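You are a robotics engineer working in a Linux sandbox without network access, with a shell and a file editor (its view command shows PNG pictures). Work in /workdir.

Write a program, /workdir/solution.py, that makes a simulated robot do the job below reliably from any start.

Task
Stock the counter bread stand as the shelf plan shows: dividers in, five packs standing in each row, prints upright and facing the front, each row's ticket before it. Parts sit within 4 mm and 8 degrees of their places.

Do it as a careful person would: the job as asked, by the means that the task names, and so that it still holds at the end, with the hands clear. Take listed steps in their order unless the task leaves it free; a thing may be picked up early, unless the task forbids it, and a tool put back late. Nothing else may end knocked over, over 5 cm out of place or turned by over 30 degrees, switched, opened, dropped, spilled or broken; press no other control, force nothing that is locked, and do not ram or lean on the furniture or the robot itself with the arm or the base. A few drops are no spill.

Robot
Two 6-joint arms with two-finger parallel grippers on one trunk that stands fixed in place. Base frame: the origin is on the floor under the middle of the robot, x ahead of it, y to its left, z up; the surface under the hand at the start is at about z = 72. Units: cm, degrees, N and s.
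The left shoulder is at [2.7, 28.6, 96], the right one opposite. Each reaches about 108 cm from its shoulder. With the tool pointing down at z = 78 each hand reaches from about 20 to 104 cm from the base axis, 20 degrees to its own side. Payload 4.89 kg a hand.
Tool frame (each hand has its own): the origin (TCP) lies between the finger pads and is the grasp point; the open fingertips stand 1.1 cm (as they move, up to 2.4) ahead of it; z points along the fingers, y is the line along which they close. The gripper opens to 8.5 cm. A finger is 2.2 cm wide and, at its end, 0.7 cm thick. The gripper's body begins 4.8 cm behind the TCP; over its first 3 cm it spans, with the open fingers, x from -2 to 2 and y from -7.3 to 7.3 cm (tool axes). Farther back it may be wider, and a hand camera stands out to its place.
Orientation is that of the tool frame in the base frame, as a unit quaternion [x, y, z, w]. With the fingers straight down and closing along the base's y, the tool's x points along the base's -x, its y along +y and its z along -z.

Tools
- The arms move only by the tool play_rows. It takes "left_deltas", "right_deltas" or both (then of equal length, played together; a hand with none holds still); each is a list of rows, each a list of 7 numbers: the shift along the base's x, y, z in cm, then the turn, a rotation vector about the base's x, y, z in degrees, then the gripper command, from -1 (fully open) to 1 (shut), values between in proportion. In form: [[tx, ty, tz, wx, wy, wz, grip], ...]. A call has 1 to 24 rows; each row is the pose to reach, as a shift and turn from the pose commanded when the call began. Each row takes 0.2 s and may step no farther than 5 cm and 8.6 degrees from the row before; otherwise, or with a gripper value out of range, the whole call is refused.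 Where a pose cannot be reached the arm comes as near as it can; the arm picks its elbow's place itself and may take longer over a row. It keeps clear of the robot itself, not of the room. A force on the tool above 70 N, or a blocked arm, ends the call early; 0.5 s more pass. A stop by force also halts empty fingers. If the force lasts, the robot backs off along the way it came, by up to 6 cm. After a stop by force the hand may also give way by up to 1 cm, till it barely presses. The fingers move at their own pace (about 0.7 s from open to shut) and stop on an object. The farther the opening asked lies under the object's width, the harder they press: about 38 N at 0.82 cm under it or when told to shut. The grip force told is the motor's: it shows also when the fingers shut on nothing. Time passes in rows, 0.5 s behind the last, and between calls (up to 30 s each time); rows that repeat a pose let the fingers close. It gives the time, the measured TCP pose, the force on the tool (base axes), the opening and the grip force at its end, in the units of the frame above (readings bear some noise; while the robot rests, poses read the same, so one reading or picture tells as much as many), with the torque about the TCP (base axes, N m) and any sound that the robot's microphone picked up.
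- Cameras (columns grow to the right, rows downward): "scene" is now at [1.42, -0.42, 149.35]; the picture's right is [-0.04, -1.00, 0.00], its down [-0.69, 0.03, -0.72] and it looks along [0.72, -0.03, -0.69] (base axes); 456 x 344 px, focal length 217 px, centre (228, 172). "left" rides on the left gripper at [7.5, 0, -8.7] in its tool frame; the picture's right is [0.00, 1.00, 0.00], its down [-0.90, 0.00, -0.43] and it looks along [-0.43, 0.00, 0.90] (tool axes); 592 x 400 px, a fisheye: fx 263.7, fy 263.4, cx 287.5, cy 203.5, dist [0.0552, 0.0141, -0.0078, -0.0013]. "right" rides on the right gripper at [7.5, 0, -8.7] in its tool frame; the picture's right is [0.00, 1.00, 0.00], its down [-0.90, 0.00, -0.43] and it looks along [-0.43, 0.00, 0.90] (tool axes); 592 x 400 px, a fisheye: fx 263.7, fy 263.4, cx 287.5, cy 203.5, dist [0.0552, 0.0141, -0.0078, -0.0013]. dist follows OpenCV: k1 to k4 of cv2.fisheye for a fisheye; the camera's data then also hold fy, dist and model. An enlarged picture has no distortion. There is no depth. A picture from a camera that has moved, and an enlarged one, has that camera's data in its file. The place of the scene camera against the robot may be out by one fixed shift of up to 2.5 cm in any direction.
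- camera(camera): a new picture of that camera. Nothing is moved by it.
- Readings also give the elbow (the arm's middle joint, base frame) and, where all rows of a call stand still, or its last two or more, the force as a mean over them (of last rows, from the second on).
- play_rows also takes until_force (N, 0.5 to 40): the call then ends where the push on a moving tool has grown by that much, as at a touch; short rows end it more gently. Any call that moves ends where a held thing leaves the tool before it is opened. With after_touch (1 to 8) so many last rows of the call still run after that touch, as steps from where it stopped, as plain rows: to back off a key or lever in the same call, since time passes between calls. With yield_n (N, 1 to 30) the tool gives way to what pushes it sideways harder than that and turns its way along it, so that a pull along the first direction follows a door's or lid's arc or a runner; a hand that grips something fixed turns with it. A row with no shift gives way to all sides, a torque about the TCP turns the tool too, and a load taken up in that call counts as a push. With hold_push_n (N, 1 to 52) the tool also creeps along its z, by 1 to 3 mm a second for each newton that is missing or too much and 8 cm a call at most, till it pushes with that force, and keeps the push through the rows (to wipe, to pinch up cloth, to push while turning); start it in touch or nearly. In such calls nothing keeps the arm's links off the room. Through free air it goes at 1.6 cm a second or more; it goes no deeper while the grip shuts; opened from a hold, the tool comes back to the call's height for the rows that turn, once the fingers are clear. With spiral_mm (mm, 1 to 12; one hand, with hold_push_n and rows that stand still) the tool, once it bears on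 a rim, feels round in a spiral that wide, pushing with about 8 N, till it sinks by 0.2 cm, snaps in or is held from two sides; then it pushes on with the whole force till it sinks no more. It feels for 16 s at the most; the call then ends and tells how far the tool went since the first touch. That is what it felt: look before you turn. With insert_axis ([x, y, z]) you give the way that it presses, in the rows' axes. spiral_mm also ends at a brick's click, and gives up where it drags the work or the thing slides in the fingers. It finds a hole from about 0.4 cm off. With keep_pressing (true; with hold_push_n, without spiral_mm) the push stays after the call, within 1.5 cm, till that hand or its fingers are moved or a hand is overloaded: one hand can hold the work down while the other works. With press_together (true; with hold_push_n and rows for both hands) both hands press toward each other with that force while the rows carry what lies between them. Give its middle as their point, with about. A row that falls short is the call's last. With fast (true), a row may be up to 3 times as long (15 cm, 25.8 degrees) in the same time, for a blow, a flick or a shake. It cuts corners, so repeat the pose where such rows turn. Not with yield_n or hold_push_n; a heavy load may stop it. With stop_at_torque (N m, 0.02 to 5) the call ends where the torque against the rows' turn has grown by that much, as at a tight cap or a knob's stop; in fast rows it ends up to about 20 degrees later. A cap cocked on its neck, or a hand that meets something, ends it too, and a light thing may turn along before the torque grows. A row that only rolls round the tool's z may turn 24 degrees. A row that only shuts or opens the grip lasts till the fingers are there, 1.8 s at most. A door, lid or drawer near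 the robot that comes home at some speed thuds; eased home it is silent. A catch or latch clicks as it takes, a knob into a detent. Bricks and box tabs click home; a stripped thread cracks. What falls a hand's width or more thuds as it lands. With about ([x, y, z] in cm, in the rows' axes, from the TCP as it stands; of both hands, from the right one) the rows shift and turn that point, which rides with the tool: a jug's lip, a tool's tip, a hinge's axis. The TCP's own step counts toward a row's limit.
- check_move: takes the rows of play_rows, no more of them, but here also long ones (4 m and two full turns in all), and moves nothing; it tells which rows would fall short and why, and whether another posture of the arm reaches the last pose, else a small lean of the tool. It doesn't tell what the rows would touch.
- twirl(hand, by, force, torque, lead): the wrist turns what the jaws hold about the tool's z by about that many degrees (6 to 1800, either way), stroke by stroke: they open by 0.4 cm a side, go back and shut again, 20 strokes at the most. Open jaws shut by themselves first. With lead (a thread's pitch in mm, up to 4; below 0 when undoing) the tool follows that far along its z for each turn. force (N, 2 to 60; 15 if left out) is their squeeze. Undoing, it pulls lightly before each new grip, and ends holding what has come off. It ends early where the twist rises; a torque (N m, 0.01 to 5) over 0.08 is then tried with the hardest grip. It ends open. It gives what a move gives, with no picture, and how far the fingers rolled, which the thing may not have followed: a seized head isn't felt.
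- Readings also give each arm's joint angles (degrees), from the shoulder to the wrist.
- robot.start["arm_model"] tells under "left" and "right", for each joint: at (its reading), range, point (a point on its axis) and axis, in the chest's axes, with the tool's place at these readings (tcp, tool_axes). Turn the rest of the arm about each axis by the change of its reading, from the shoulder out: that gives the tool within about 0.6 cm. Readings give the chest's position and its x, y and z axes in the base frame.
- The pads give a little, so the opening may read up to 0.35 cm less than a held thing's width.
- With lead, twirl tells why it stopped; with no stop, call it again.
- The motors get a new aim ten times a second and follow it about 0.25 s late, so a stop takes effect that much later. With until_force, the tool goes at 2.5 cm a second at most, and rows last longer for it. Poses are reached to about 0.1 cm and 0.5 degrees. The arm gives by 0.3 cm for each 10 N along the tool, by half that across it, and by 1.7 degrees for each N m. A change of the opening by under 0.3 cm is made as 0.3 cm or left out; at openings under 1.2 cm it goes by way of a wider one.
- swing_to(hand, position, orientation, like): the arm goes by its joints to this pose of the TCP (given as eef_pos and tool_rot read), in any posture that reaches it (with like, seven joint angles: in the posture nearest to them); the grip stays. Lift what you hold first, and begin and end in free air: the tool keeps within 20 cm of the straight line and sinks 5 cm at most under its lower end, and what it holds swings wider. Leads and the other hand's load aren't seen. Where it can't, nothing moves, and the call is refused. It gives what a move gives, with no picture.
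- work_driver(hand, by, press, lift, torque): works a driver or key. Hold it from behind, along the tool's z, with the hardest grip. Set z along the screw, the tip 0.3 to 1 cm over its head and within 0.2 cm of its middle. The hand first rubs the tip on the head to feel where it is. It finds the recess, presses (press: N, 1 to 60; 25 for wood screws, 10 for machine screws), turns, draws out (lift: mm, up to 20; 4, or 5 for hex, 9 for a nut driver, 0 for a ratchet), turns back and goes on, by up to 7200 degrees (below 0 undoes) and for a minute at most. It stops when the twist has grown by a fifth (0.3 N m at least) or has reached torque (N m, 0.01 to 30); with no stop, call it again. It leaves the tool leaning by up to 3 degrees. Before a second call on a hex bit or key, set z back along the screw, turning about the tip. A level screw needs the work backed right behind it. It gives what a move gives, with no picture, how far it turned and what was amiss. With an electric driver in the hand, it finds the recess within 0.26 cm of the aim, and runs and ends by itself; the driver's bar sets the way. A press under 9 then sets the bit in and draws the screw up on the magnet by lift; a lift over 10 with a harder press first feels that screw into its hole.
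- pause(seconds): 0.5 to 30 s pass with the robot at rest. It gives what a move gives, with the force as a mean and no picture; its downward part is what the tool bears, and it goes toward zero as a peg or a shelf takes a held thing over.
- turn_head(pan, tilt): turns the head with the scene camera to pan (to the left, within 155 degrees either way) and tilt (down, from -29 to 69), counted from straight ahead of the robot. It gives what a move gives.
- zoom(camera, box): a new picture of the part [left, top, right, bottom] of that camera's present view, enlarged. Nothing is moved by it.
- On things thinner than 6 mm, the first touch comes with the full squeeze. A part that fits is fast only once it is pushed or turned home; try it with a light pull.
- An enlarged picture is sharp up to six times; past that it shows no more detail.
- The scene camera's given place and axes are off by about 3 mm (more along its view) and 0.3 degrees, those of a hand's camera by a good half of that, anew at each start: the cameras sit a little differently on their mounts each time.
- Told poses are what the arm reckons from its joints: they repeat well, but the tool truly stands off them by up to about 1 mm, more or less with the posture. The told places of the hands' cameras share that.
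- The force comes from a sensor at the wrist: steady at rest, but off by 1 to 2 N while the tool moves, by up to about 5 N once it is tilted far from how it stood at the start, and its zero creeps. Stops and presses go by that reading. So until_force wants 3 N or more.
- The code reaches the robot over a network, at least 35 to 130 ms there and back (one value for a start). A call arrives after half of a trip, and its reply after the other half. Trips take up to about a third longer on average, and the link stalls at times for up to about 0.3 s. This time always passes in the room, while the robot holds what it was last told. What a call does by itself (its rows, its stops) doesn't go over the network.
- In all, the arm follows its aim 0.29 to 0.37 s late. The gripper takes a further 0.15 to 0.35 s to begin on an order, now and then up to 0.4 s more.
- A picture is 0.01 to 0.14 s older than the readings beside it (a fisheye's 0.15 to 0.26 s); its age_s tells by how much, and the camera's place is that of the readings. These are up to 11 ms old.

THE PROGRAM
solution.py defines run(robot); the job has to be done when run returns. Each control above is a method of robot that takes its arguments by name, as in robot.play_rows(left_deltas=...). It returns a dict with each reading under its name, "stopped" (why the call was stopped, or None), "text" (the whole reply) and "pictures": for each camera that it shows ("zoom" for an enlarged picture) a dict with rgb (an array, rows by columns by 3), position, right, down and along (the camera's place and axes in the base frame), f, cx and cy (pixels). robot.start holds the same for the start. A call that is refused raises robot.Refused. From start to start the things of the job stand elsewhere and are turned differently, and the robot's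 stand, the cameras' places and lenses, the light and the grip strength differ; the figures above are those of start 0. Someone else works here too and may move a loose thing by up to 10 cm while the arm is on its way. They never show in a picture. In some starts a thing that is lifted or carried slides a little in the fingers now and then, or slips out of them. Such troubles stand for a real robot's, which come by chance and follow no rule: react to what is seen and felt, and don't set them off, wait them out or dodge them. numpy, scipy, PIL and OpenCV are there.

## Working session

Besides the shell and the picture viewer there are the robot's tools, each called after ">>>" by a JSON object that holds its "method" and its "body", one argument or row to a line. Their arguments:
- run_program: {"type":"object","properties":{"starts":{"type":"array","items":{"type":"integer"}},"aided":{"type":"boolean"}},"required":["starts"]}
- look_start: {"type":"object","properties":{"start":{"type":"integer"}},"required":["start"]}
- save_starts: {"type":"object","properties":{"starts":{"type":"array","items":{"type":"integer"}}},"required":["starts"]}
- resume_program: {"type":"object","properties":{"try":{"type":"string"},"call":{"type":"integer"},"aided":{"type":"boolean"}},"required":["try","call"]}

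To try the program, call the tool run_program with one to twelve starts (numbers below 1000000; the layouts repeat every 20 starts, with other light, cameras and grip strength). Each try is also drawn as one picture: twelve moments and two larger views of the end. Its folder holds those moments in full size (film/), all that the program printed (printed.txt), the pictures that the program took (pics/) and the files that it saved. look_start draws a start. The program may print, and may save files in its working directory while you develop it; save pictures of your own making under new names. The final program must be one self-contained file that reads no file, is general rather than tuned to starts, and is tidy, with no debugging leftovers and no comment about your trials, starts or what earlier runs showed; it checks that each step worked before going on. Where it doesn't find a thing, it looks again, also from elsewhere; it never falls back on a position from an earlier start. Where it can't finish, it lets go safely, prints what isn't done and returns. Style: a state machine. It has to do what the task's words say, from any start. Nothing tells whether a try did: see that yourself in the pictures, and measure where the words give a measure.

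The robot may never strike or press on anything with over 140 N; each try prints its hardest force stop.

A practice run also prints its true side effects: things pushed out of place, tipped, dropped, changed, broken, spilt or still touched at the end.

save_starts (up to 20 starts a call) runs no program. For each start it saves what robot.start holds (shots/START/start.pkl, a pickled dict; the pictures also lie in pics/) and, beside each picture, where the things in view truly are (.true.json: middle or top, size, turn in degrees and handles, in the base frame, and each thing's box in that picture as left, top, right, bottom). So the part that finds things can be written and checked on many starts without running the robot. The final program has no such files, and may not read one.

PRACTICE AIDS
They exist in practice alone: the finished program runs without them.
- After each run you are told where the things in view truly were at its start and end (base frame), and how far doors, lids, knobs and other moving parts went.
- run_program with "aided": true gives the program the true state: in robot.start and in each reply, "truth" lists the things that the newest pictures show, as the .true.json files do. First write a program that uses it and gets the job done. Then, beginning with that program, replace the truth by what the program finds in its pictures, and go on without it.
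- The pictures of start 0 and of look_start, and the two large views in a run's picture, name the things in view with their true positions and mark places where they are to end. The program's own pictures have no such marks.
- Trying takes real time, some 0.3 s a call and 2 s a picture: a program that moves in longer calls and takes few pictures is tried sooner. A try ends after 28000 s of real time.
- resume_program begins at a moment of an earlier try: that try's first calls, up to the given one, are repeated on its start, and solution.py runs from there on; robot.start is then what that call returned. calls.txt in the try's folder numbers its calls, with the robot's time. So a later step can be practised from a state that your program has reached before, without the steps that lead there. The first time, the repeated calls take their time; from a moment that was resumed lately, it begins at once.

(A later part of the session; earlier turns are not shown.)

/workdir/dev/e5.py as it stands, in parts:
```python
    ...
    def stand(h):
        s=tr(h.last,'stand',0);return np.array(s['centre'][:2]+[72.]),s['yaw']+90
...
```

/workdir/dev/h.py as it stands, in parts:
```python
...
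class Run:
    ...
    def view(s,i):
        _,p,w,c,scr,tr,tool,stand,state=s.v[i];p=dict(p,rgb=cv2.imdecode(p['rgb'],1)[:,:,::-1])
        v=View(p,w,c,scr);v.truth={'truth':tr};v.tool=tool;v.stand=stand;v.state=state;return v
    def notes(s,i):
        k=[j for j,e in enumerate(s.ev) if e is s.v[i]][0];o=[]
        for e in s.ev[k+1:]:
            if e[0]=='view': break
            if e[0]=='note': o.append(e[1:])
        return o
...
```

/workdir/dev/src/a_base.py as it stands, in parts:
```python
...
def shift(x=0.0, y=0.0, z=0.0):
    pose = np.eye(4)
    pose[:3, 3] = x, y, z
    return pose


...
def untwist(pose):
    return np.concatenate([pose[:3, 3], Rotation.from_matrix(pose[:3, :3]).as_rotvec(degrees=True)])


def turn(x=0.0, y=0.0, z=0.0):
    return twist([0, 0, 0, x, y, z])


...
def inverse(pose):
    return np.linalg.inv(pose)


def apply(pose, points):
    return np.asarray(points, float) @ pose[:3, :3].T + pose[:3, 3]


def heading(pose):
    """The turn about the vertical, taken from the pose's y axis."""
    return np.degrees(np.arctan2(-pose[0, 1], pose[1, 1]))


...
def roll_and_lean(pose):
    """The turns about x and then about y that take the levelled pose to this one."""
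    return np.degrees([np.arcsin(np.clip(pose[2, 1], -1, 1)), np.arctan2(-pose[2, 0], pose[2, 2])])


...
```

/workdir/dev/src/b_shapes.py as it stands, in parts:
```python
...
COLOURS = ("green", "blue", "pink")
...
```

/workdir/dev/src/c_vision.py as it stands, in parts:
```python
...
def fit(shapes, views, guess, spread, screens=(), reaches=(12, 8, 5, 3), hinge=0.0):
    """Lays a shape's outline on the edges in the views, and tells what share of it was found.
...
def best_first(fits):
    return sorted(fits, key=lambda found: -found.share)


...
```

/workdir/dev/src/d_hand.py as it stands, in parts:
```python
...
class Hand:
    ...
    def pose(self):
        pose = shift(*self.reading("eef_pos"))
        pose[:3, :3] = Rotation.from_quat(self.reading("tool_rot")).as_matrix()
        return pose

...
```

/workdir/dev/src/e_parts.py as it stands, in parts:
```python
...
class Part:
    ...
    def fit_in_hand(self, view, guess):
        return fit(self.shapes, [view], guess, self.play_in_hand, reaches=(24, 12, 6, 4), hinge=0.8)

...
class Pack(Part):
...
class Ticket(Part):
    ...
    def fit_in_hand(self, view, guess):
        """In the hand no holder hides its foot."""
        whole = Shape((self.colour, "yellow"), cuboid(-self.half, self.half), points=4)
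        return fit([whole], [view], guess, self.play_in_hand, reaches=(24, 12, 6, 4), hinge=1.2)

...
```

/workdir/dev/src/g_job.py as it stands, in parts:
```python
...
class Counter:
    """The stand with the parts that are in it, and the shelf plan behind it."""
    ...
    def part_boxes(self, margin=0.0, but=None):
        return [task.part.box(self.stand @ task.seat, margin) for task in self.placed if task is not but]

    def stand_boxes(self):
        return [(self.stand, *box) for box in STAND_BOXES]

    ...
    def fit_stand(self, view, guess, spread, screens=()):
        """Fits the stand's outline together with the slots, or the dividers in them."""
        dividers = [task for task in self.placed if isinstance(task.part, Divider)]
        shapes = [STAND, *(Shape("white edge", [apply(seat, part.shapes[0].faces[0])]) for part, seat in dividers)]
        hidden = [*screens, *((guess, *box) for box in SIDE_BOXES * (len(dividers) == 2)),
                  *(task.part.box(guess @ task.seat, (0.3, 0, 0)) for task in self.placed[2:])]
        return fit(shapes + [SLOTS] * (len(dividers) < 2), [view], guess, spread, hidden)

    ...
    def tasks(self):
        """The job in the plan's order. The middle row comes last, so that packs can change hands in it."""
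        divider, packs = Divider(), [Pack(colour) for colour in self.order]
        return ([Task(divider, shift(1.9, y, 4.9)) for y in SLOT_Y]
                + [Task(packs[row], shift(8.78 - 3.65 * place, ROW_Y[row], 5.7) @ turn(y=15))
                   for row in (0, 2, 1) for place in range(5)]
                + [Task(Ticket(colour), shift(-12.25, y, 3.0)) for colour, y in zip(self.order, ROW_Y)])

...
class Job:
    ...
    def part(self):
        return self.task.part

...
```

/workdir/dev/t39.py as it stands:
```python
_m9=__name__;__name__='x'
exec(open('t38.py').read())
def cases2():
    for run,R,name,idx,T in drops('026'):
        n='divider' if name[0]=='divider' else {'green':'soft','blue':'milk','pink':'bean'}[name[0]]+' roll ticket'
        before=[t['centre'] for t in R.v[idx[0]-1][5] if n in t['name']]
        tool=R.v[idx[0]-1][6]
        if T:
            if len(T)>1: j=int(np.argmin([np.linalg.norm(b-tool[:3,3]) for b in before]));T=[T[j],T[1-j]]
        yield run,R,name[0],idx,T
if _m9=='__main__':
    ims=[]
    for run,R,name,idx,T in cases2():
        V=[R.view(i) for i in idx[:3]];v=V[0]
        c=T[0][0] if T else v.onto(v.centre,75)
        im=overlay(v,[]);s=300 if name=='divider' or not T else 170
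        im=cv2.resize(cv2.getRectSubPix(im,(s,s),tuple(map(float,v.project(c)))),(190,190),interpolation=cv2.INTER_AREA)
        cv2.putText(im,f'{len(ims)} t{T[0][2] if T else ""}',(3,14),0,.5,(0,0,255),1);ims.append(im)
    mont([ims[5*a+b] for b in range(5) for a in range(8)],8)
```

View /tmp/m.png

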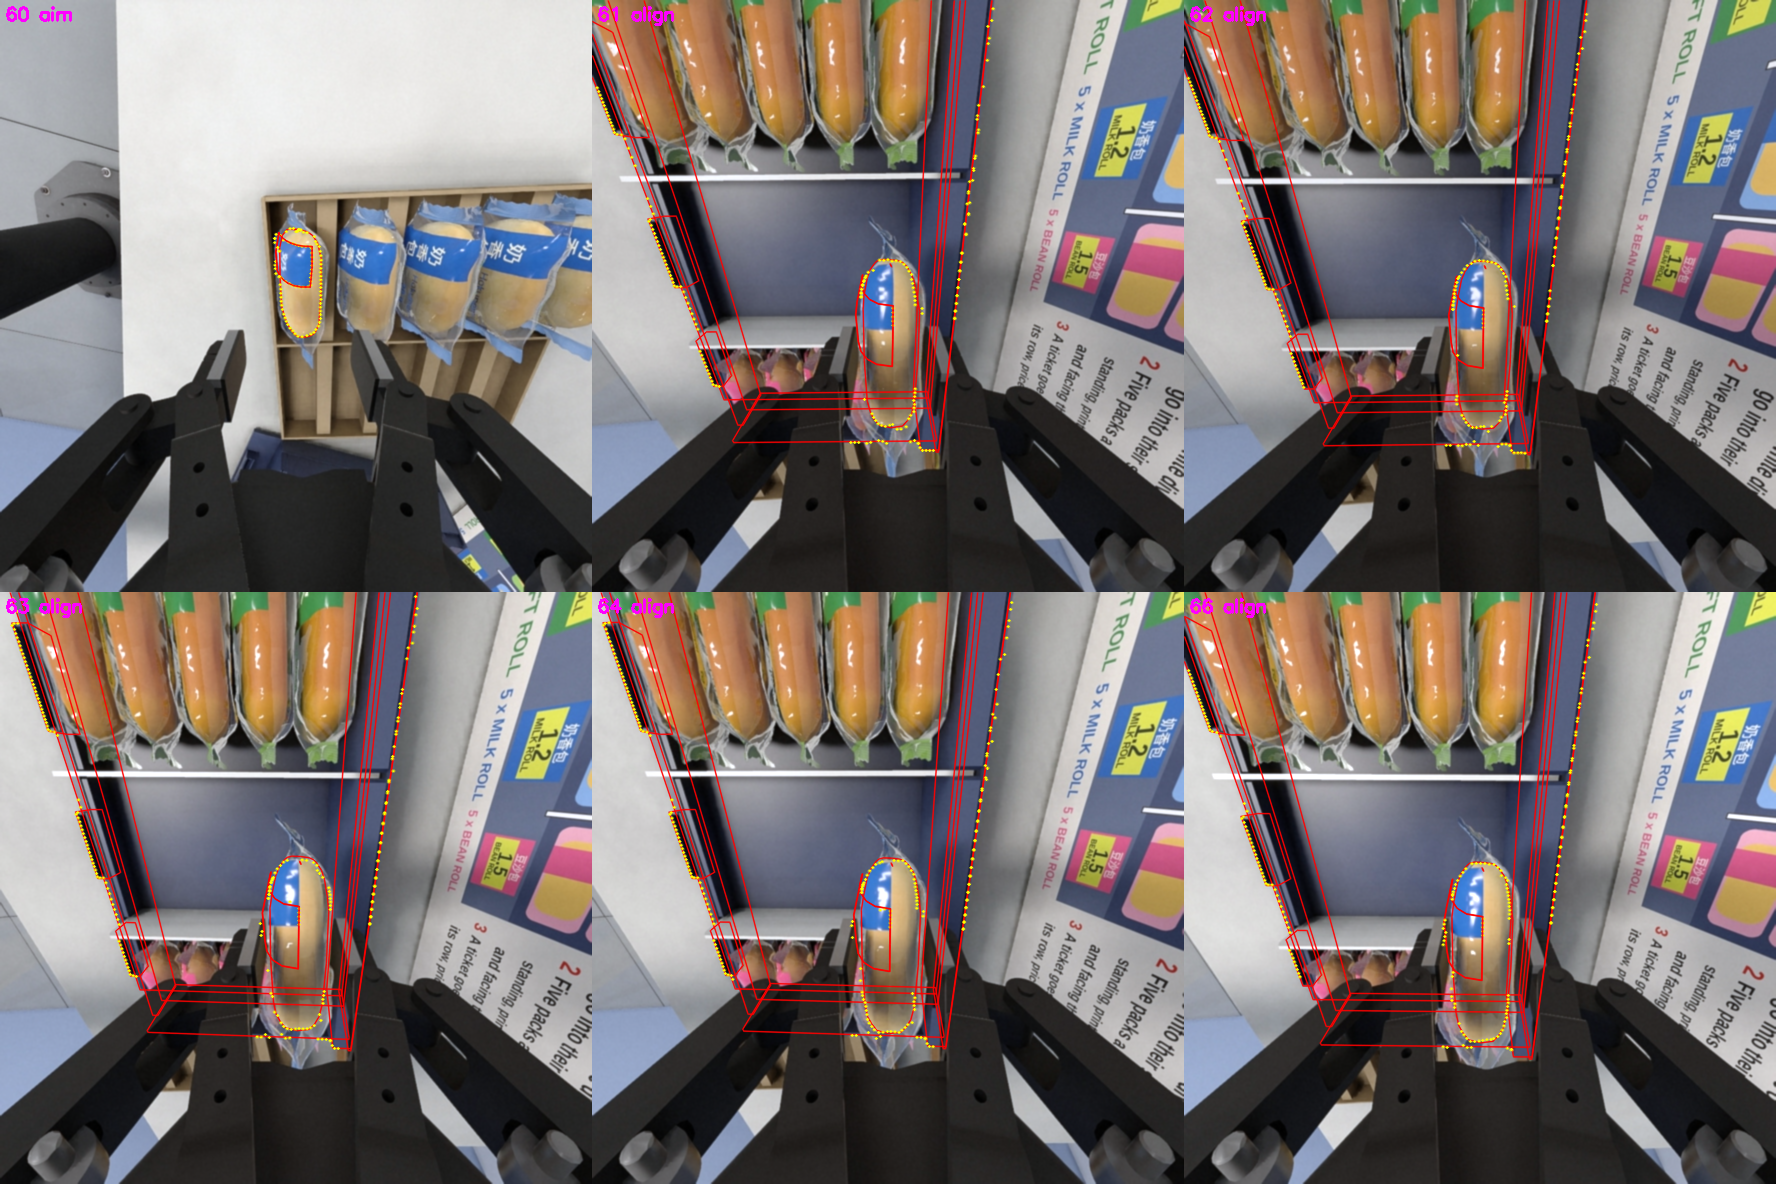

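```bash
cd /workdir/dev && awk '/blue pack 12 /{f=1} /blue pack 13 /{f=0} f' ../runs/036_start70/res.txt | grep "leg\|seize\|  in \|part" | cut -c1-110 | (head -3; tail -5); cat > t65.py <<'EOF'
# pack roll in hand
exec(open('/workdir/dev/h.py').read())
import re
def cases(pats):
  for pat in pats:
    for d in sorted(glob.glob('/workdir/runs/%s*'%pat)):
        name=os.path.basename(d);R=Run(name);grip=None;k=-1;first=False
        for e in R.ev:
            if e[0]=='note' and e[1]=='leg': grip=e[2][1];first=True
            if e[0]=='view':
                k+=1
                if e[8]=='align':
                    n=[x[1] for x in R.notes(k) if x[0]=='part']
                    if n and 'pack' in n[0][0] and grip<18:
                        p=PK[n[0][0].split()[0]];v=R.view(k);yield name,k,p,v,v.tool@inverse(p.grips[grip].pose),first,grip
                    first=False
PK={c:Pack(c) for c in COLOURS}
if __name__=='__main__':
  A=[]
  for name,k,p,v,G,first,g in cases(sys.argv[1:]):
    f0=p.fit_in_hand(v,G)
    F=[fit(p.shapes,[v],G@shift(z=.8)@turn(x=r)@shift(z=-.8),[.03,.3,.5,6,12,.5],reaches=(24,12,6,4),hinge=.8) for r in (0,-20,20)]
    b=best_first(F)[0];d=untwist(inverse(G@shift(z=.8))@b.pose@shift(z=.8));A.append([f0.share,b.share,*d])
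    if f0.share<.45 or abs(d[3])>8 or not first: print(name[:3],name[-2:],k,p.colour[0],g,'' if first else 're','%.2f %.2f'%(f0.share,b.share),d.round(1)[1:5])
  A=np.array(A);print(len(A),np.median(A,0),np.median(abs(A-np.median(A,0)),0)*1.5)
EOF
time python t65.py 036 033_start64
```

```text
   leg right 0 0.96 0.0 0 5
   part blue pack 1.0 at [-15.65  39.94   3.66] roll,lean [-0.  14.5] yaw 22.1 
   seize 0.0 3.36 5.3 [-0.5  0.2  1. ]
036 65 53 p 3  0.38 0.40 [-0.2 -0.2  0.1 -1.5]
036 70 61 b 0  0.30 0.70 [ -0.   -0.8 -26.    1.4]
036 70 62 b 0 re 0.34 0.71 [  0.   -0.7 -27.9  -1.7]
036 70 63 b 0 re 0.24 0.72 [ -0.2  -0.5 -30.   -1.5]
036 70 64 b 0 re 0.33 0.70 [ -0.1  -0.3 -27.7  -3.6]
036 70 65 b 0 re 0.36 0.67 [ -0.2  -0.1 -25.3  -1.6]
036 70 66 b 0 re 0.38 0.71 [ -0.2   0.1 -26.8  -2.3]
036 70 67 b 0 re 0.40 0.68 [ -0.2   0.3 -27.1  -1.8]
036 70 68 b 0 re 0.42 0.70 [ -0.2   0.4 -28.1  -1.2]
036 83 23 g 16  0.40 0.47 [-0.1  0.  -1.2 -0.9]
036 83 33 g 14 re 0.37 0.41 [-0.4 -0.1  0.3 -0.6]
036 83 40 g 14  0.43 0.42 [  0.2   0.1 -20.7   1.2]
036 83 89 b 4 re 0.46 0.47 [ 0.1 -0.1 -1.2  2.3]
036 83 90 b 4 re 0.40 0.52 [-0.  -0.3  6.8  4.8]
036 83 91 b 4 re 0.43 0.55 [0.1 0.  5.7 2.1]
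036 83 92 b 4 re 0.39 0.63 [-0.1  0.4 12.9 -5.5]
036 83 93 b 4 re 0.37 0.55 [-0.2  0.3  8.3 -1.5]
036 83 94 b 4 re 0.46 0.56 [ 0.1  0.3 -4.7 -3.2]
036 83 95 b 4 re 0.46 0.55 [-0.   0.3 -4.9 -3.2]
036 83 96 b 4 re 0.18 0.37 [-0.3  0.8 19.7 -1.8]
036 83 105 b 14  0.36 0.41 [-0.3 -0.1  4.2  7.7]
033 64 31 g 0 re 0.40 0.79 [ -0.1   0.1 -25.   -1.6]
033 64 32 g 0 re 0.42 0.79 [ -0.2   0.2 -25.9  -1.4]
033 64 33 g 0 re 0.43 0.82 [ -0.1   0.2 -26.9  -1.2]
033 64 34 g 0 re 0.46 0.81 [ -0.1   0.4 -23.9  -1.5]
033 64 35 g 0 re 0.46 0.77 [ -0.2   0.4 -24.9  -1.3]
033 64 36 g 0 re 0.43 0.78 [ -0.2   0.5 -25.6  -1.1]
033 64 37 g 0 re 0.47 0.79 [ -0.1   0.5 -26.   -0.6]
033 64 38 g 0 re 0.42 0.77 [ -0.2   0.7 -24.5  -1.2]
033 64 39 g 0 re 0.42 0.73 [ -0.2   0.8 -22.8  -1. ]
033 64 40 g 0 re 0.46 0.78 [ -0.2   1.  -25.   -1.2]
033 64 41 g 0 re 0.41 0.75 [ -0.2   1.  -24.   -1.3]
033 64 42 g 0 re 0.39 0.74 [ -0.2   1.2 -23.8  -0.8]
033 64 43 g 0 re 0.39 0.74 [ -0.2   1.3 -23.1  -1.4]
033 64 44 g 0 re 0.39 0.73 [ -0.3   1.3 -23.2  -1.2]
033 64 45 g 0 re 0.39 0.73 [ -0.2   1.3 -23.2  -1. ]
219 [ 0.61  0.63 -0.   -0.08 -0.15 -0.28  4.32  0.27] [0.11 0.09 0.02 0.11 0.13 1.22 3.73 0.24]
real	0m23.564s
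user	0m23.228s
sys	0m0.486s
```

```bash
cd /workdir/dev && cat > t66.py <<'EOF'
exec(open('/workdir/dev/h.py').read())
for pat in sys.argv[1:]:
  for d in sorted(glob.glob('/workdir/runs/%s*'%pat)):
    name=os.path.basename(d);R=Run(name);I=[i for i,e in enumerate(R.v) if e[8]=='inspect' and e[1]['f']<500][-2:]
    if not I or name.endswith('57'): continue
    V=[R.view(i) for i in I];C=Counter();C.order=COLOURS;T=C.tasks();C.placed=T;C.stand=V[0].stand
    f=C.fit_stand(V[-1],C.stand,[0.3, 0.3, 0.04, 0, 0, 0.6])
    if f.share>.6: C.stand=f.pose
    A=[]
    for t in T[2:17]:
        f=fit(t.part.shapes,V,C.stand@t.seat,t.part.play_in_seat,C.stand_boxes()+C.part_boxes(-0.3,t));P=inverse(C.stand)@f.pose
        A.append([f.share,*(P-t.seat)[:2,3],roll_and_lean(P)[1],heading(P),(apply(P,(0,0,2.5))-apply(t.seat,(0,0,2.5)))[0]])
    A=np.array(A);print(name[:3],name[-2:],'share',A[:,0].min().round(2),'dx',A[:,1].min().round(1),A[:,1].max().round(1),'dy',abs(A[:,2]).max().round(1),'yaw',abs(A[:,4]).max().round(),'top',A[:,5].min().round(1),A[:,5].max().round(1),'lean',A[:,3].round().astype(int))
EOF
python t66.py 033 036
```

```text
033 52 share 0.56 dx -0.3 0.1 dy 0.2 yaw 1.0 top -0.4 0.3 lean [13 14 13 15 18 12 13 10 19 23 12 12 13  9 15]
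033 53 share 0.59 dx -0.2 0.3 dy 0.3 yaw 2.0 top -0.2 0.2 lean [12 12 13 14 20 18 14 12 19 21 14 13 12  6 21]
033 54 share 0.64 dx -0.2 0.1 dy 0.1 yaw 2.0 top -0.2 0.2 lean [14 13 13 14 20 14 15 16 20 21 14 13 13 11 22]
033 56 share 0.57 dx -0.2 0.3 dy 0.2 yaw 2.0 top -0.3 0.2 lean [12 11 11 17 19 16 17 15 19 19 16 14 11  7 21]
033 58 share 0.6 dx -0.2 0.3 dy 0.4 yaw 3.0 top -0.2 0.3 lean [13 12 11  9 19 15 16 10 23 20 15 14 13  6 16]
033 59 share 0.63 dx -0.2 0.3 dy 0.3 yaw 1.0 top -0.4 0.2 lean [13 11  9 12 20 15 15 13 20 21 11 13 10  4 19]
033 60 share 0.59 dx -0.2 0.1 dy 0.2 yaw 2.0 top -0.3 0.2 lean [13 14 12 12 20 16 14 16 13 19 15 12 12 13 19]
033 61 share 0.5 dx -0.2 0.3 dy 0.2 yaw 1.0 top -0.3 0.3 lean [12 14 10 15 22 16 17 15 18 22 15 11 11  8 22]
033 64 share 0.57 dx -0.2 0.2 dy 0.2 yaw 1.0 top -0.3 0.2 lean [13 12 13 11 20 19 12 10 19 22 12 14 11 14 18]
036 62 share 0.59 dx -0.2 0.1 dy 0.2 yaw 2.0 top -0.3 0.3 lean [13 14 13 15 21 14 14 13 17 22 13 12 12 11 21]
036 65 share 0.63 dx -0.2 0.2 dy 0.2 yaw 2.0 top -0.4 0.1 lean [13 12 12 11 17 14 13 12 19 20 15 14 15  8 19]
036 67 share 0.62 dx -0.2 0.2 dy 0.2 yaw 2.0 top -0.3 0.2 lean [13 12 14 16 20 13 14 11 19 21 13 13 13 10 19]
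036 68 share 0.56 dx -0.2 0.2 dy 0.2 yaw 2.0 top -0.2 0.3 lean [12 13 10 12 20 15 14 11 19 21 13 13 12 11 19]
036 69 share 0.63 dx -0.2 0.2 dy 0.1 yaw 2.0 top -0.4 0.3 lean [12 11 13 15 21 13 13 12 18 21 12 12 12  9 20]
036 70 share 0.61 dx -0.3 0.2 dy 0.4 yaw 1.0 top -0.3 0.2 lean [12 13 10 12 17 15 14 14 20 21 14 14 13 11 19]
036 71 share 0.63 dx -0.2 0.2 dy 0.2 yaw 1.0 top -0.3 0.2 lean [13 13 11 15 20 16 14 14 18 22 15 13 12 11 20]
036 72 share 0.56 dx -0.2 0.2 dy 0.3 yaw 2.0 top -0.3 0.2 lean [13 12 11 15 20 14 14 14 19 21 14 13 13  9 22]
036 73 share 0.63 dx -0.3 0.3 dy 0.2 yaw 2.0 top -0.3 0.3 lean [12 13 14 17 22 20 14 15 21 20 13 13 10  9 21]
036 83 share 0.49 dx -1.0 0.2 dy 0.4 yaw 6.0 top -1.3 0.2 lean [14 12 15 13 20 18 14 18 22  7 14 17 15 11 16]
036 84 share 0.61 dx -0.2 0.1 dy 0.3 yaw 2.0 top -0.2 0.2 lean [12 10 14 11 19 19 12 12 16 23 16 14 11 12 20]
```

```bash
cd /workdir/dev && cat t42.py; cat x_drop.py x6.py; ls x*.py; for f in ../runs/*/res.txt; do if grep -q "^lost divider\|^trace divider\|DROP.*divider" $f; then echo -n "$(basename $(dirname $f)) "; fi; done
```

```text
_m2=__name__;__name__='x'
exec(open('t39.py').read())
xs=np.linspace(-10.85,10.85,15);zs=np.linspace(-2.5,2.5,6)
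def ftile(x0,x1,z0,z1): return cuboid((x0,-.15,z0),(x1,.15,z1))[:2]
FACES=[f for a,b in zip(xs[::2],xs[2::2]) for c,d in ((-2.5,-1),(-1,1),(1,2.5)) for f in ftile(a,b,c,d)]
RIM=[ftile(x-.5,x+.5,z-.5,z+.5)[0]*[1,0,1] for x,z in [(x,z) for x in np.linspace(-10.3,10.3,20) for z in(-2.5,2.5)]+[(x,z) for x in(-10.85,10.85) for z in np.linspace(-2,2,10)]]
SK=[Shape('plastic',FACES),Shape('rim',RIM)]
A=float(os.environ.get('A',.012));B=float(os.environ.get('B',2));CC=float(os.environ.get('CC',.2))
def evidence(view,skin,known):
    tones=np.log(view.colour+0.05)@np.array([[1,0,0],[-1,1,1],[0,-1,0]],np.float32)
    grid=np.stack(np.meshgrid(*(np.arange(2,size,4) for size in view.size)),axis=-1)
    shown=view.shows(view.onto(grid,TABLE_Z+3).reshape(-1,3)).reshape(grid.shape[:2]);shown=cv2.resize(shown.astype(np.float32),view.size.tolist())
    white=np.exp(-.5*np.sum(((tones-(0,0,.2))/(.08,.08,.5))**2,2)).astype(np.float32)
    pl=np.log(.2+.8*white)+CC
    e=cv2.morphologyEx(cv2.GaussianBlur(tones[...,2],(0,0),.7),cv2.MORPH_GRADIENT,np.ones((3,3)))/2
    rim=np.clip(e/A,0,B+1)*cv2.dilate(white,np.ones((5,5)))-1
    taken=sum((view.cover(Shape('x',cuboid(-Divider.half,Divider.half)),p) for p in known),np.zeros(shown.shape));most=np.where(cv2.dilate(taken,np.ones((15,15)))>0,0,3.5)
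    return [(shown*np.minimum(m,most)).astype(np.float32) for m in(pl,rim)]
def likeness(skin,views,odds,poses):
    total=np.zeros(len(poses))
    for view,maps in zip(views,odds):
        local=(inverse(view.pose)[:3]@poses).astype(np.float32);sight=-np.einsum("nij,ni->nj",local[...,:3],unit(local[...,3]))
        for shape,image in zip(skin,maps):
            points=local[...,:3]@shape.middles.T.astype(np.float32)+local[...,3:]
            pixels=view.focal*(points[:,:2]/points[:,2:]).transpose(0,2,1)+view.centre
            seen=sight@shape.areas.T if shape.paint!='rim' else .6
            total+=np.sum(sample(image,pixels)*np.maximum(seen,0),axis=1)
    return total/len(views)
if _m2=='__main__':
  ims=[]
  for k,(run,R,name,idx,T) in enumerate(cases2()):
    if name!='divider': continue
    V=[R.view(i) for i in idx[:3]];c=np.array(T[0][0])
    fs=[]
    for j in range(3): fs.append(locate(SK,V,strewn(c+[3,-3,0],12),[f.pose for f in fs]))
    def d(f):
        t=min(T,key=lambda t:np.linalg.norm(f.pose[:3,3]-t[0]));P=f.pose
        return '%.0f %s t%.0f/%d'%(f.share,((P[:3,3]-t[0])@P[:3,:3]).round(1),np.degrees(np.arccos(abs(P[2,2]))),t[2])
    print(k,*map(d,fs),sep=' | ',flush=True)
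    v=V[0];im=cv2.resize(cv2.getRectSubPix(overlay(v,[(Shape('dark',cuboid(-Divider.half,Divider.half)),f.pose) for f in fs[:2]],reach=1),(340,340),tuple(map(float,v.project(c)))),(240,240),interpolation=cv2.INTER_AREA);ims.append(im)
  mont(ims,4)

# ---- DEV: injected drops
_RNG=[None];_PLAN=[None]
def _plan(job):
    if _PLAN[0] is None:
        r=_RNG[0]=np.random.default_rng(int(job.link.robot.start['pictures']['scene']['rgb'].sum())+SEED)
        _PLAN[0]=WHEN(r);_w('   dropplan',_PLAN[0])
    return _PLAN[0]
AT=lambda r,L:r.uniform(1,12) if r.random()<.6 else r.uniform(10,25)
_carry=Job.carry
def _dcarry(self):
    k=20-len(self.todo)
    if k not in _plan(self): return _carry(self)
    _PLAN[0].remove(k);r=_RNG[0];hand=self.hand
    hand.go(shift(z=3)@hand.pose,1)
    def play(poses,opening=None,**o):
        d=np.cumsum([apart(a,b)[0] for a,b in zip([hand.pose]+poses,poses)])
        at=AT(r,d[-1])
        j=min(int(np.searchsorted(d,at)),20);origin=hand.pose;g=[1-2*x/FULL_OPENING for x in(hand.asked,self.leg.grip.width+.9)]
        rows=[[*(p-origin)[:3,3].tolist(),*untwist(p@inverse(origin))[3:].tolist(),g[i>=j]] for i,p in enumerate((poses+poses[-1:]*3)[:j+3])]
        self.link.call('play_rows',**{hand.side+'_deltas':rows});self.link.call('pause',seconds=1);hand.grip(hand.asked);_w('   DROP',at,d[-1]);return 'x'
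    hand.play=lambda *a,**k:(hand.__dict__.pop('play'),play(*a,**k))[1]
    hand.travel(self.lookout())
    return self.lost
Job.carry=_dcarry
SEED=3
WHEN=lambda r:[2,4,7,9,12,13,14]
AT=lambda r,L:r.uniform(7,14)
_tasks=Counter.tasks
Counter.tasks=lambda s:(lambda T:T[:12]+T[17:]+T[12:17])(_tasks(s))
_choose=Job.choose
Job.choose=lambda s:None if len(s.todo)<=5 else _choose(s)
x1.py
x2.py
x3.py
x4.py
x5.py
x6.py
x7.py
x_base.py
x_drop.py
026_start12 026_start14 026_start2 026_start5 026_start6 026_start7 026_start8 026_start9 036_start66 
```

```bash
cd /workdir/dev; ls; wc -l src/*.py; cat b.sh
```

```text
all.png
b.sh
bak
c.py
dump.py
e.sh
e1.py
e10.py
e11.py
e12.py
e2.py
e3.py
e4.py
e5.py
e6.py
e7.py
e8.py
e9.py
ed.py
ends.py
f.sh
g.py
h.py
kin.py
lib0.py
m.png
mk.sh
mont.py
p.py
q.py
r.sh
s.py
src
summ.py
t1.py
t10.py
t11.py
t12.py
t13.py
t14.py
t15.py
t16.py
t17.py
t18.py
t19.py
t2.py
t20.py
t21.py
t22.py
t23.py
t24.py
t25.py
t26.py
t27.py
t28.py
t29.py
t3.py
t30.py
t31.py
t32.py
t33.py
t34.py
t35.py
t36.py
t37.py
t38.py
t39.py
t4.py
t40.py
t41.py
t42.py
t43.py
t44.py
t45.py
t46.py
t47.py
t48.py
t49.py
t5.py
t50.py
t51.py
t52.py
t53.py
t54.py
t55.py
t56.py
t57.py
t58.py
t59.py
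t6.py
t60.py
t61.py
t62.py
t63.py
t64.py
t65.py
t66.py
t7.py
t8.py
t9.py
tri.py
v.py
w.py
x1.py
x2.py
x3.py
x4.py
x5.py
x6.py
x7.py
x_base.py
x_drop.py
z_log.py
   92 src/a_base.py
  151 src/b_shapes.py
  269 src/c_vision.py
  238 src/d_hand.py
  261 src/e_parts.py
   94 src/f_cameras.py
  696 src/g_job.py
 1801 total
#!/bin/bash
cd /workdir/dev
if [ "$1" = final ]; then cat src/*.py | grep -v '^ *note(' > ../solution.py; else cat src/*.py z_log.py "$@" > ../solution.py; fi
python -m pyflakes ../solution.py 2>/dev/null; python -c "import ast;ast.parse(open('/workdir/solution.py').read())"; wc -l ../solution.py
```

```bash
cd /workdir/dev; cat src/a_base.py src/b_shapes.py
```

```text
"""Stocks the counter bread stand: dividers, then packs, then tickets.

Lengths are in cm and angles in degrees; a pose is a 4 x 4 matrix in the base frame.
The axes of the stand and of every part: x to its back, y to its left, z to its top.
"""
import collections
import dataclasses
import itertools

import cv2
import numpy as np
from scipy import ndimage
from scipy.spatial.transform import Rotation

TABLE_Z = 72.0
EDGE_X = 48.0
UP = np.array([0.0, 0.0, 1.0])


# ---------------------------------------------------------------- poses

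def shift(x=0.0, y=0.0, z=0.0):
    pose = np.eye(4)
    pose[:3, 3] = x, y, z
    return pose


def twist(vector):
    """The pose made of a shift (first three numbers) and a rotation vector (last three)."""
    pose = shift(*vector[:3])
    pose[:3, :3] = cv2.Rodrigues(np.radians(np.asarray(vector[3:], float)))[0]
    return pose


def untwist(pose):
    return np.concatenate([pose[:3, 3], Rotation.from_matrix(pose[:3, :3]).as_rotvec(degrees=True)])


def turn(x=0.0, y=0.0, z=0.0):
    return twist([0, 0, 0, x, y, z])


def frame(x_axis, z_axis, origin=(0, 0, 0)):
    """The pose with this z axis, and with its x axis as near to the given one as can be."""
    z_axis = unit(z_axis)
    y_axis = unit(np.cross(z_axis, x_axis))
    pose = shift(*origin)
    pose[:3, :3] = np.column_stack([np.cross(y_axis, z_axis), y_axis, z_axis])
    return pose


def unit(vector):
    vector = np.asarray(vector, float)
    return vector / np.maximum(np.linalg.norm(vector, axis=-1, keepdims=True), 1e-9)


def inverse(pose):
    return np.linalg.inv(pose)


def apply(pose, points):
    return np.asarray(points, float) @ pose[:3, :3].T + pose[:3, 3]


def heading(pose):
    """The turn about the vertical, taken from the pose's y axis."""
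    return np.degrees(np.arctan2(-pose[0, 1], pose[1, 1]))


def levelled(pose):
    return shift(*pose[:3, 3]) @ turn(z=heading(pose))


def angle_between(first, second):
    return np.degrees(np.arccos(np.clip(unit(first) @ unit(second), -1, 1)))


def roll_and_lean(pose):
    """The turns about x and then about y that take the levelled pose to this one."""
    return np.degrees([np.arcsin(np.clip(pose[2, 1], -1, 1)), np.arctan2(-pose[2, 0], pose[2, 2])])


def apart(first, second):
    """Distance and angle between two poses."""
    between = untwist(inverse(first) @ second)
    return np.linalg.norm(between[:3]), np.linalg.norm(between[3:])


def near(first, second, distance, angle):
    return bool(np.all(np.array(apart(first, second)) < (distance, angle)))


# ---------------------------------------------------------------- what the things look like

def tint(paint, colour):
    """How much each pixel of a white-balanced picture looks like the paint: about 1 on it, under 0.5 off it."""
    if isinstance(paint, tuple):
        return np.max([tint(each, colour) for each in paint], axis=0)
    red, green, blue = cv2.split(colour)
    level = colour.max(2) + 0.25
    if paint == "green":
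        amount = np.minimum(green - red, 2 * (green - blue)) / level / 0.40
    elif paint == "blue":
        amount = np.min([blue - red, 2 * (blue - green), 3 * (green - red)], axis=0) / level / 0.46 - 0.35
    elif paint == "pink":
        amount = np.minimum(red - green, 3 * (blue - green)) / level / 0.46
    elif paint == "yellow":
        amount = np.minimum(red - blue, green - blue - 4 * (red - green)) / level / 0.5
    elif paint == "wood":
        amount = np.min([red - blue, 3 * (red - green), 3 * (green - blue)], axis=0) / level / 0.36
    elif paint == "crust":
        amount = np.min([red - blue, 2 * (red - green), 4 * (green - blue + 0.1)], axis=0) / level / 0.22
    elif paint == "slate":
        amount = 2 * np.log((blue + 0.05) / (red + 0.05)) - np.log(red + 0.3)
    elif paint == "dark":
        return -1.3 * np.log(red + 0.1)
    else:
        amount = cv2.morphologyEx(colour.min(2), cv2.MORPH_TOPHAT, np.ones((17, 17), np.uint8)) / 0.1
        amount = np.minimum(amount, 3 - 25 * np.ptp(colour, axis=2) / level)
    if paint in COLOURS:
        amount = cv2.morphologyEx(amount, cv2.MORPH_CLOSE, cv2.getStructuringElement(cv2.MORPH_ELLIPSE, (9, 9)))
    return np.clip(amount, -0.2, 1.1)


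# A tone is log(red / green), log(green / blue), log(green). Each paint has a usual tone and a spread round it.
TONES = {
    "green": ((-0.69, 0.48, -0.3), (0.13, 0.09, 0.3)), "green seam": ((-0.15, 0.31, -0.3), (0.04, 0.09, 0.3)),
    "blue": ((-0.69, -0.57, -0.67), (0.15, 0.08, 0.3)), "blue seam": ((-0.13, -0.19, -0.5), (0.05, 0.06, 0.25)),
    "pink": ((0.81, -0.38, -0.6), (0.11, 0.07, 0.3)), "pink seam": ((0.23, -0.08, -0.35), (0.04, 0.04, 0.3)),
    "green bun": ((0.25, 0.54, -0.2), (0.09, 0.15, 0.24)), "label": ((0, 0, -0.05), (0.05, 0.06, 0.25)),
    "blue bun": ((0.13, 0.3, -0.14), (0.03, 0.05, 0.16)), "film": ((0.03, 0.06, -0.55), (0.05, 0.09, 0.35)),
    "pink bun": ((0.27, 0.22, -0.3), (0.08, 0.11, 0.27)), "yellow": ((0, 0.9, -0.15), (0.05, 0.25, 0.35)),
}


class Shape:
    """Flat faces in one paint, each with its corners counter-clockwise as seen from outside.

    An edge is looked for at so many points at least, however short it appears."""

    def __init__(self, paint, *face_lists, points=1):
        self.paint, self.points = paint, points
        self.faces = [np.array(face, float) for faces in face_lists for face in faces]
        self.middles = np.array([face.mean(0) for face in self.faces])
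        self.areas = np.array([np.cross(face, np.roll(face, -1, 0)).sum(0) / 2 for face in self.faces])
        self.starts = np.concatenate(self.faces)
        self.ends = np.concatenate([np.roll(face, -1, 0) for face in self.faces])
        self.owners = np.repeat(np.arange(len(self.faces)), [len(face) for face in self.faces])
        edges = list(zip(map(tuple, self.starts.round(3)), map(tuple, self.ends.round(3))))
        owner_of = dict(zip(edges, self.owners))
        self.neighbours = np.array([owner_of.get((end, start), -1) for start, end in edges])

    def facing(self, eye):
        return np.sum(self.areas * (eye - self.middles), axis=1) > 0

    def contour(self, eye):
        """Starts and ends of the edges that have a visible face on one side only."""
        facing = np.append(self.facing(eye), False)
        chosen = facing[self.owners] & ~facing[self.neighbours]
        return self.starts[chosen], self.ends[chosen]


def prism(section, right, left):
    """The faces of a convex (x, z) section that is drawn out along y."""
    near, far = (np.array([(x, y, z) for x, z in section], float) for y in (right, left))
    middle = (near.mean(0) + far.mean(0)) / 2
    faces = [near, far] + [np.array([near[i - 1], near[i], far[i], far[i - 1]]) for i in range(len(near))]
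    return [face if np.cross(face[1] - face[0], face[2] - face[1]) @ (face[0] - middle) > 0 else face[::-1]
            for face in faces]


def strip(path, right, left):
    """The faces of an (x, z) path, going up and back, that is drawn out along y."""
    return [[(x0, left, z0), (x0, right, z0), (x1, right, z1), (x1, left, z1)]
            for (x0, z0), (x1, z1) in zip(path, path[1:])]


def cuboid(low, high):
    return prism([(low[0], low[2]), (high[0], low[2]), (high[0], high[2]), (low[0], high[2])], low[1], high[1])


def plate(right, left, bottom, top, x=0.0):
    """One upright face that looks to the front."""
    return strip([(x, bottom), (x, top)], right, left)


def tiles(across, upward, x):
    """An upright face, cut into tiles at the given y and z, that looks away from the origin."""
    return [face[::-1] if x > 0 else face for sides in zip(across, across[1:]) for ends in zip(upward, upward[1:])
            for face in plate(*sides, *ends, x)]


def hull(rings, angles, roundness):
    """Faces between oval rings (y, depth, height) that lie round the y axis; angle 0 is at the front."""
    out, up = (np.sign(wave) * np.abs(wave.round(6)) ** roundness
               for wave in (np.cos(np.radians(angles)), np.sin(np.radians(angles))))
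    loops = [np.column_stack([-depth * out, y + 0.06 * out, height * up]) for y, depth, height in rings]
    return [[left[i], right[i], right[i + 1], left[i + 1]]
            for right, left in zip(loops, loops[1:]) for i in range(len(angles) - 1)]


def uncovered(faces, cover, gap):
    """Those of the faces that lie at least so far from all faces of the cover."""
    middles = np.mean(cover, axis=1)
    return [face for face in faces if np.linalg.norm(middles - np.mean(face, axis=0), axis=1).min() > gap]


BAND = hull([(0.9, 1.54, 2.82), (2.35, 1.57, 3.13), (3.67, 1.26, 3.06)], np.linspace(-90, 90, 11), 0.78)
BUN = hull([(y, 1.29 * size, 2.69 * size) for y, size in zip(
    (-4.0, -3.8, -3.3, -2.47, 0.1, 2.65, 3.5, 3.97, 4.17), (0.02, 0.6, 0.82, 0.96, 1, 0.96, 0.82, 0.6, 0.02))],
    np.linspace(0, 360, 17), 0.66)
FILM = hull([(y, 1.6 * depth, 3.1) for y, depth in zip(
    (-4.4, -3.3, -1.7, 0, 1.7, 3.3, 4.4), (0.45, 0.85, 1, 1, 1, 0.85, 0.45))], np.linspace(0, 360, 17), 0.78)
LABEL = hull([(y, 1.55, 3.0) for y in np.linspace(-3.3, 3.3, 5)], np.linspace(157, 236, 5), 0.78)
SEAMS = [face for y in (-5.5, 4.5) for z in (-3, -1.5, 0, 1.5) for face in cuboid((-0.1, y, z), (0.1, y + 1, z + 1.5))]
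COLOURS = ("green", "blue", "pink")
ROW_Y = (12.6, 0.0, -12.6)
SLOT_Y = (6.3, -6.3)
STAND_BOXES = [
    ((-13.02, -19.05, 0), (13.0, 19.05, 0.78)),
    ((-9.35, -19.05, 0), (13.0, 19.05, 2.4)),
    ((-9.3, -19.05, 0), (-8.68, 19.05, 4.58)),
    ((-8.65, 18.75, 0), (13.0, 19.07, 6.75)),
    ((-8.65, -19.07, 0), (13.0, -18.75, 6.75)),
    ((11.16, -18.75, 0), (13.0, 18.75, 8.0)),
    ((12.75, -19.07, 0), (13.0, 19.07, 8.0)),
    *(((-12.72, y - 3.2, 0), (-11.6, y + 3.2, 1.83)) for y in ROW_Y),
]
SIDE_BOXES = [((-14, y - 0.5, 0), (14, y + 0.5, 8.2)) for y in (-19, 19)]
STAND = Shape("slate", *(cuboid(*box) for box in STAND_BOXES))
SLOTS = Shape("dark", *(strip(path, y - 0.24, y + 0.24) for y in SLOT_Y
                        for path in ([(9.69, 2.4), (11.16, 8.0), (12.75, 8.0)], [(-9.2, 4.5), (-8.68, 4.5)])))
PLAN_LEAN = turn(y=29.5)
PLAN_BOX = ((-1.2, -22.2, -1), (15.0, 22.2, 31.5))
PLAN_COLUMNS = (15.4, 7.1, -1.2)
PLAN = [Shape("yellow", *(plate(y - 2.08, y + 2.08, 4.03, 5.93) for y in PLAN_COLUMNS)),
        Shape("slate", plate(-5.5, 19.7, 3.15, 25.05))]
PAD = [(-1.1, -2.65), (1.1, -2.65), (1.1, 0.9), (0.9, 1.1), (-0.9, 1.1), (-1.1, 0.9)]
OPEN_PADS = Shape("dark", prism(PAD, 4.26, 6), prism(PAD, -6, -4.26))
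FINGER_BACKS = [(np.eye(4), low, high) for low, high in (
    ((-3, 4.8, -5), (3, 9, 2)), ((-3, -9, -5), (3, -4.8, 2)), ((-1.3, -9, -2.7), (0, 9, -2.3)))]
```

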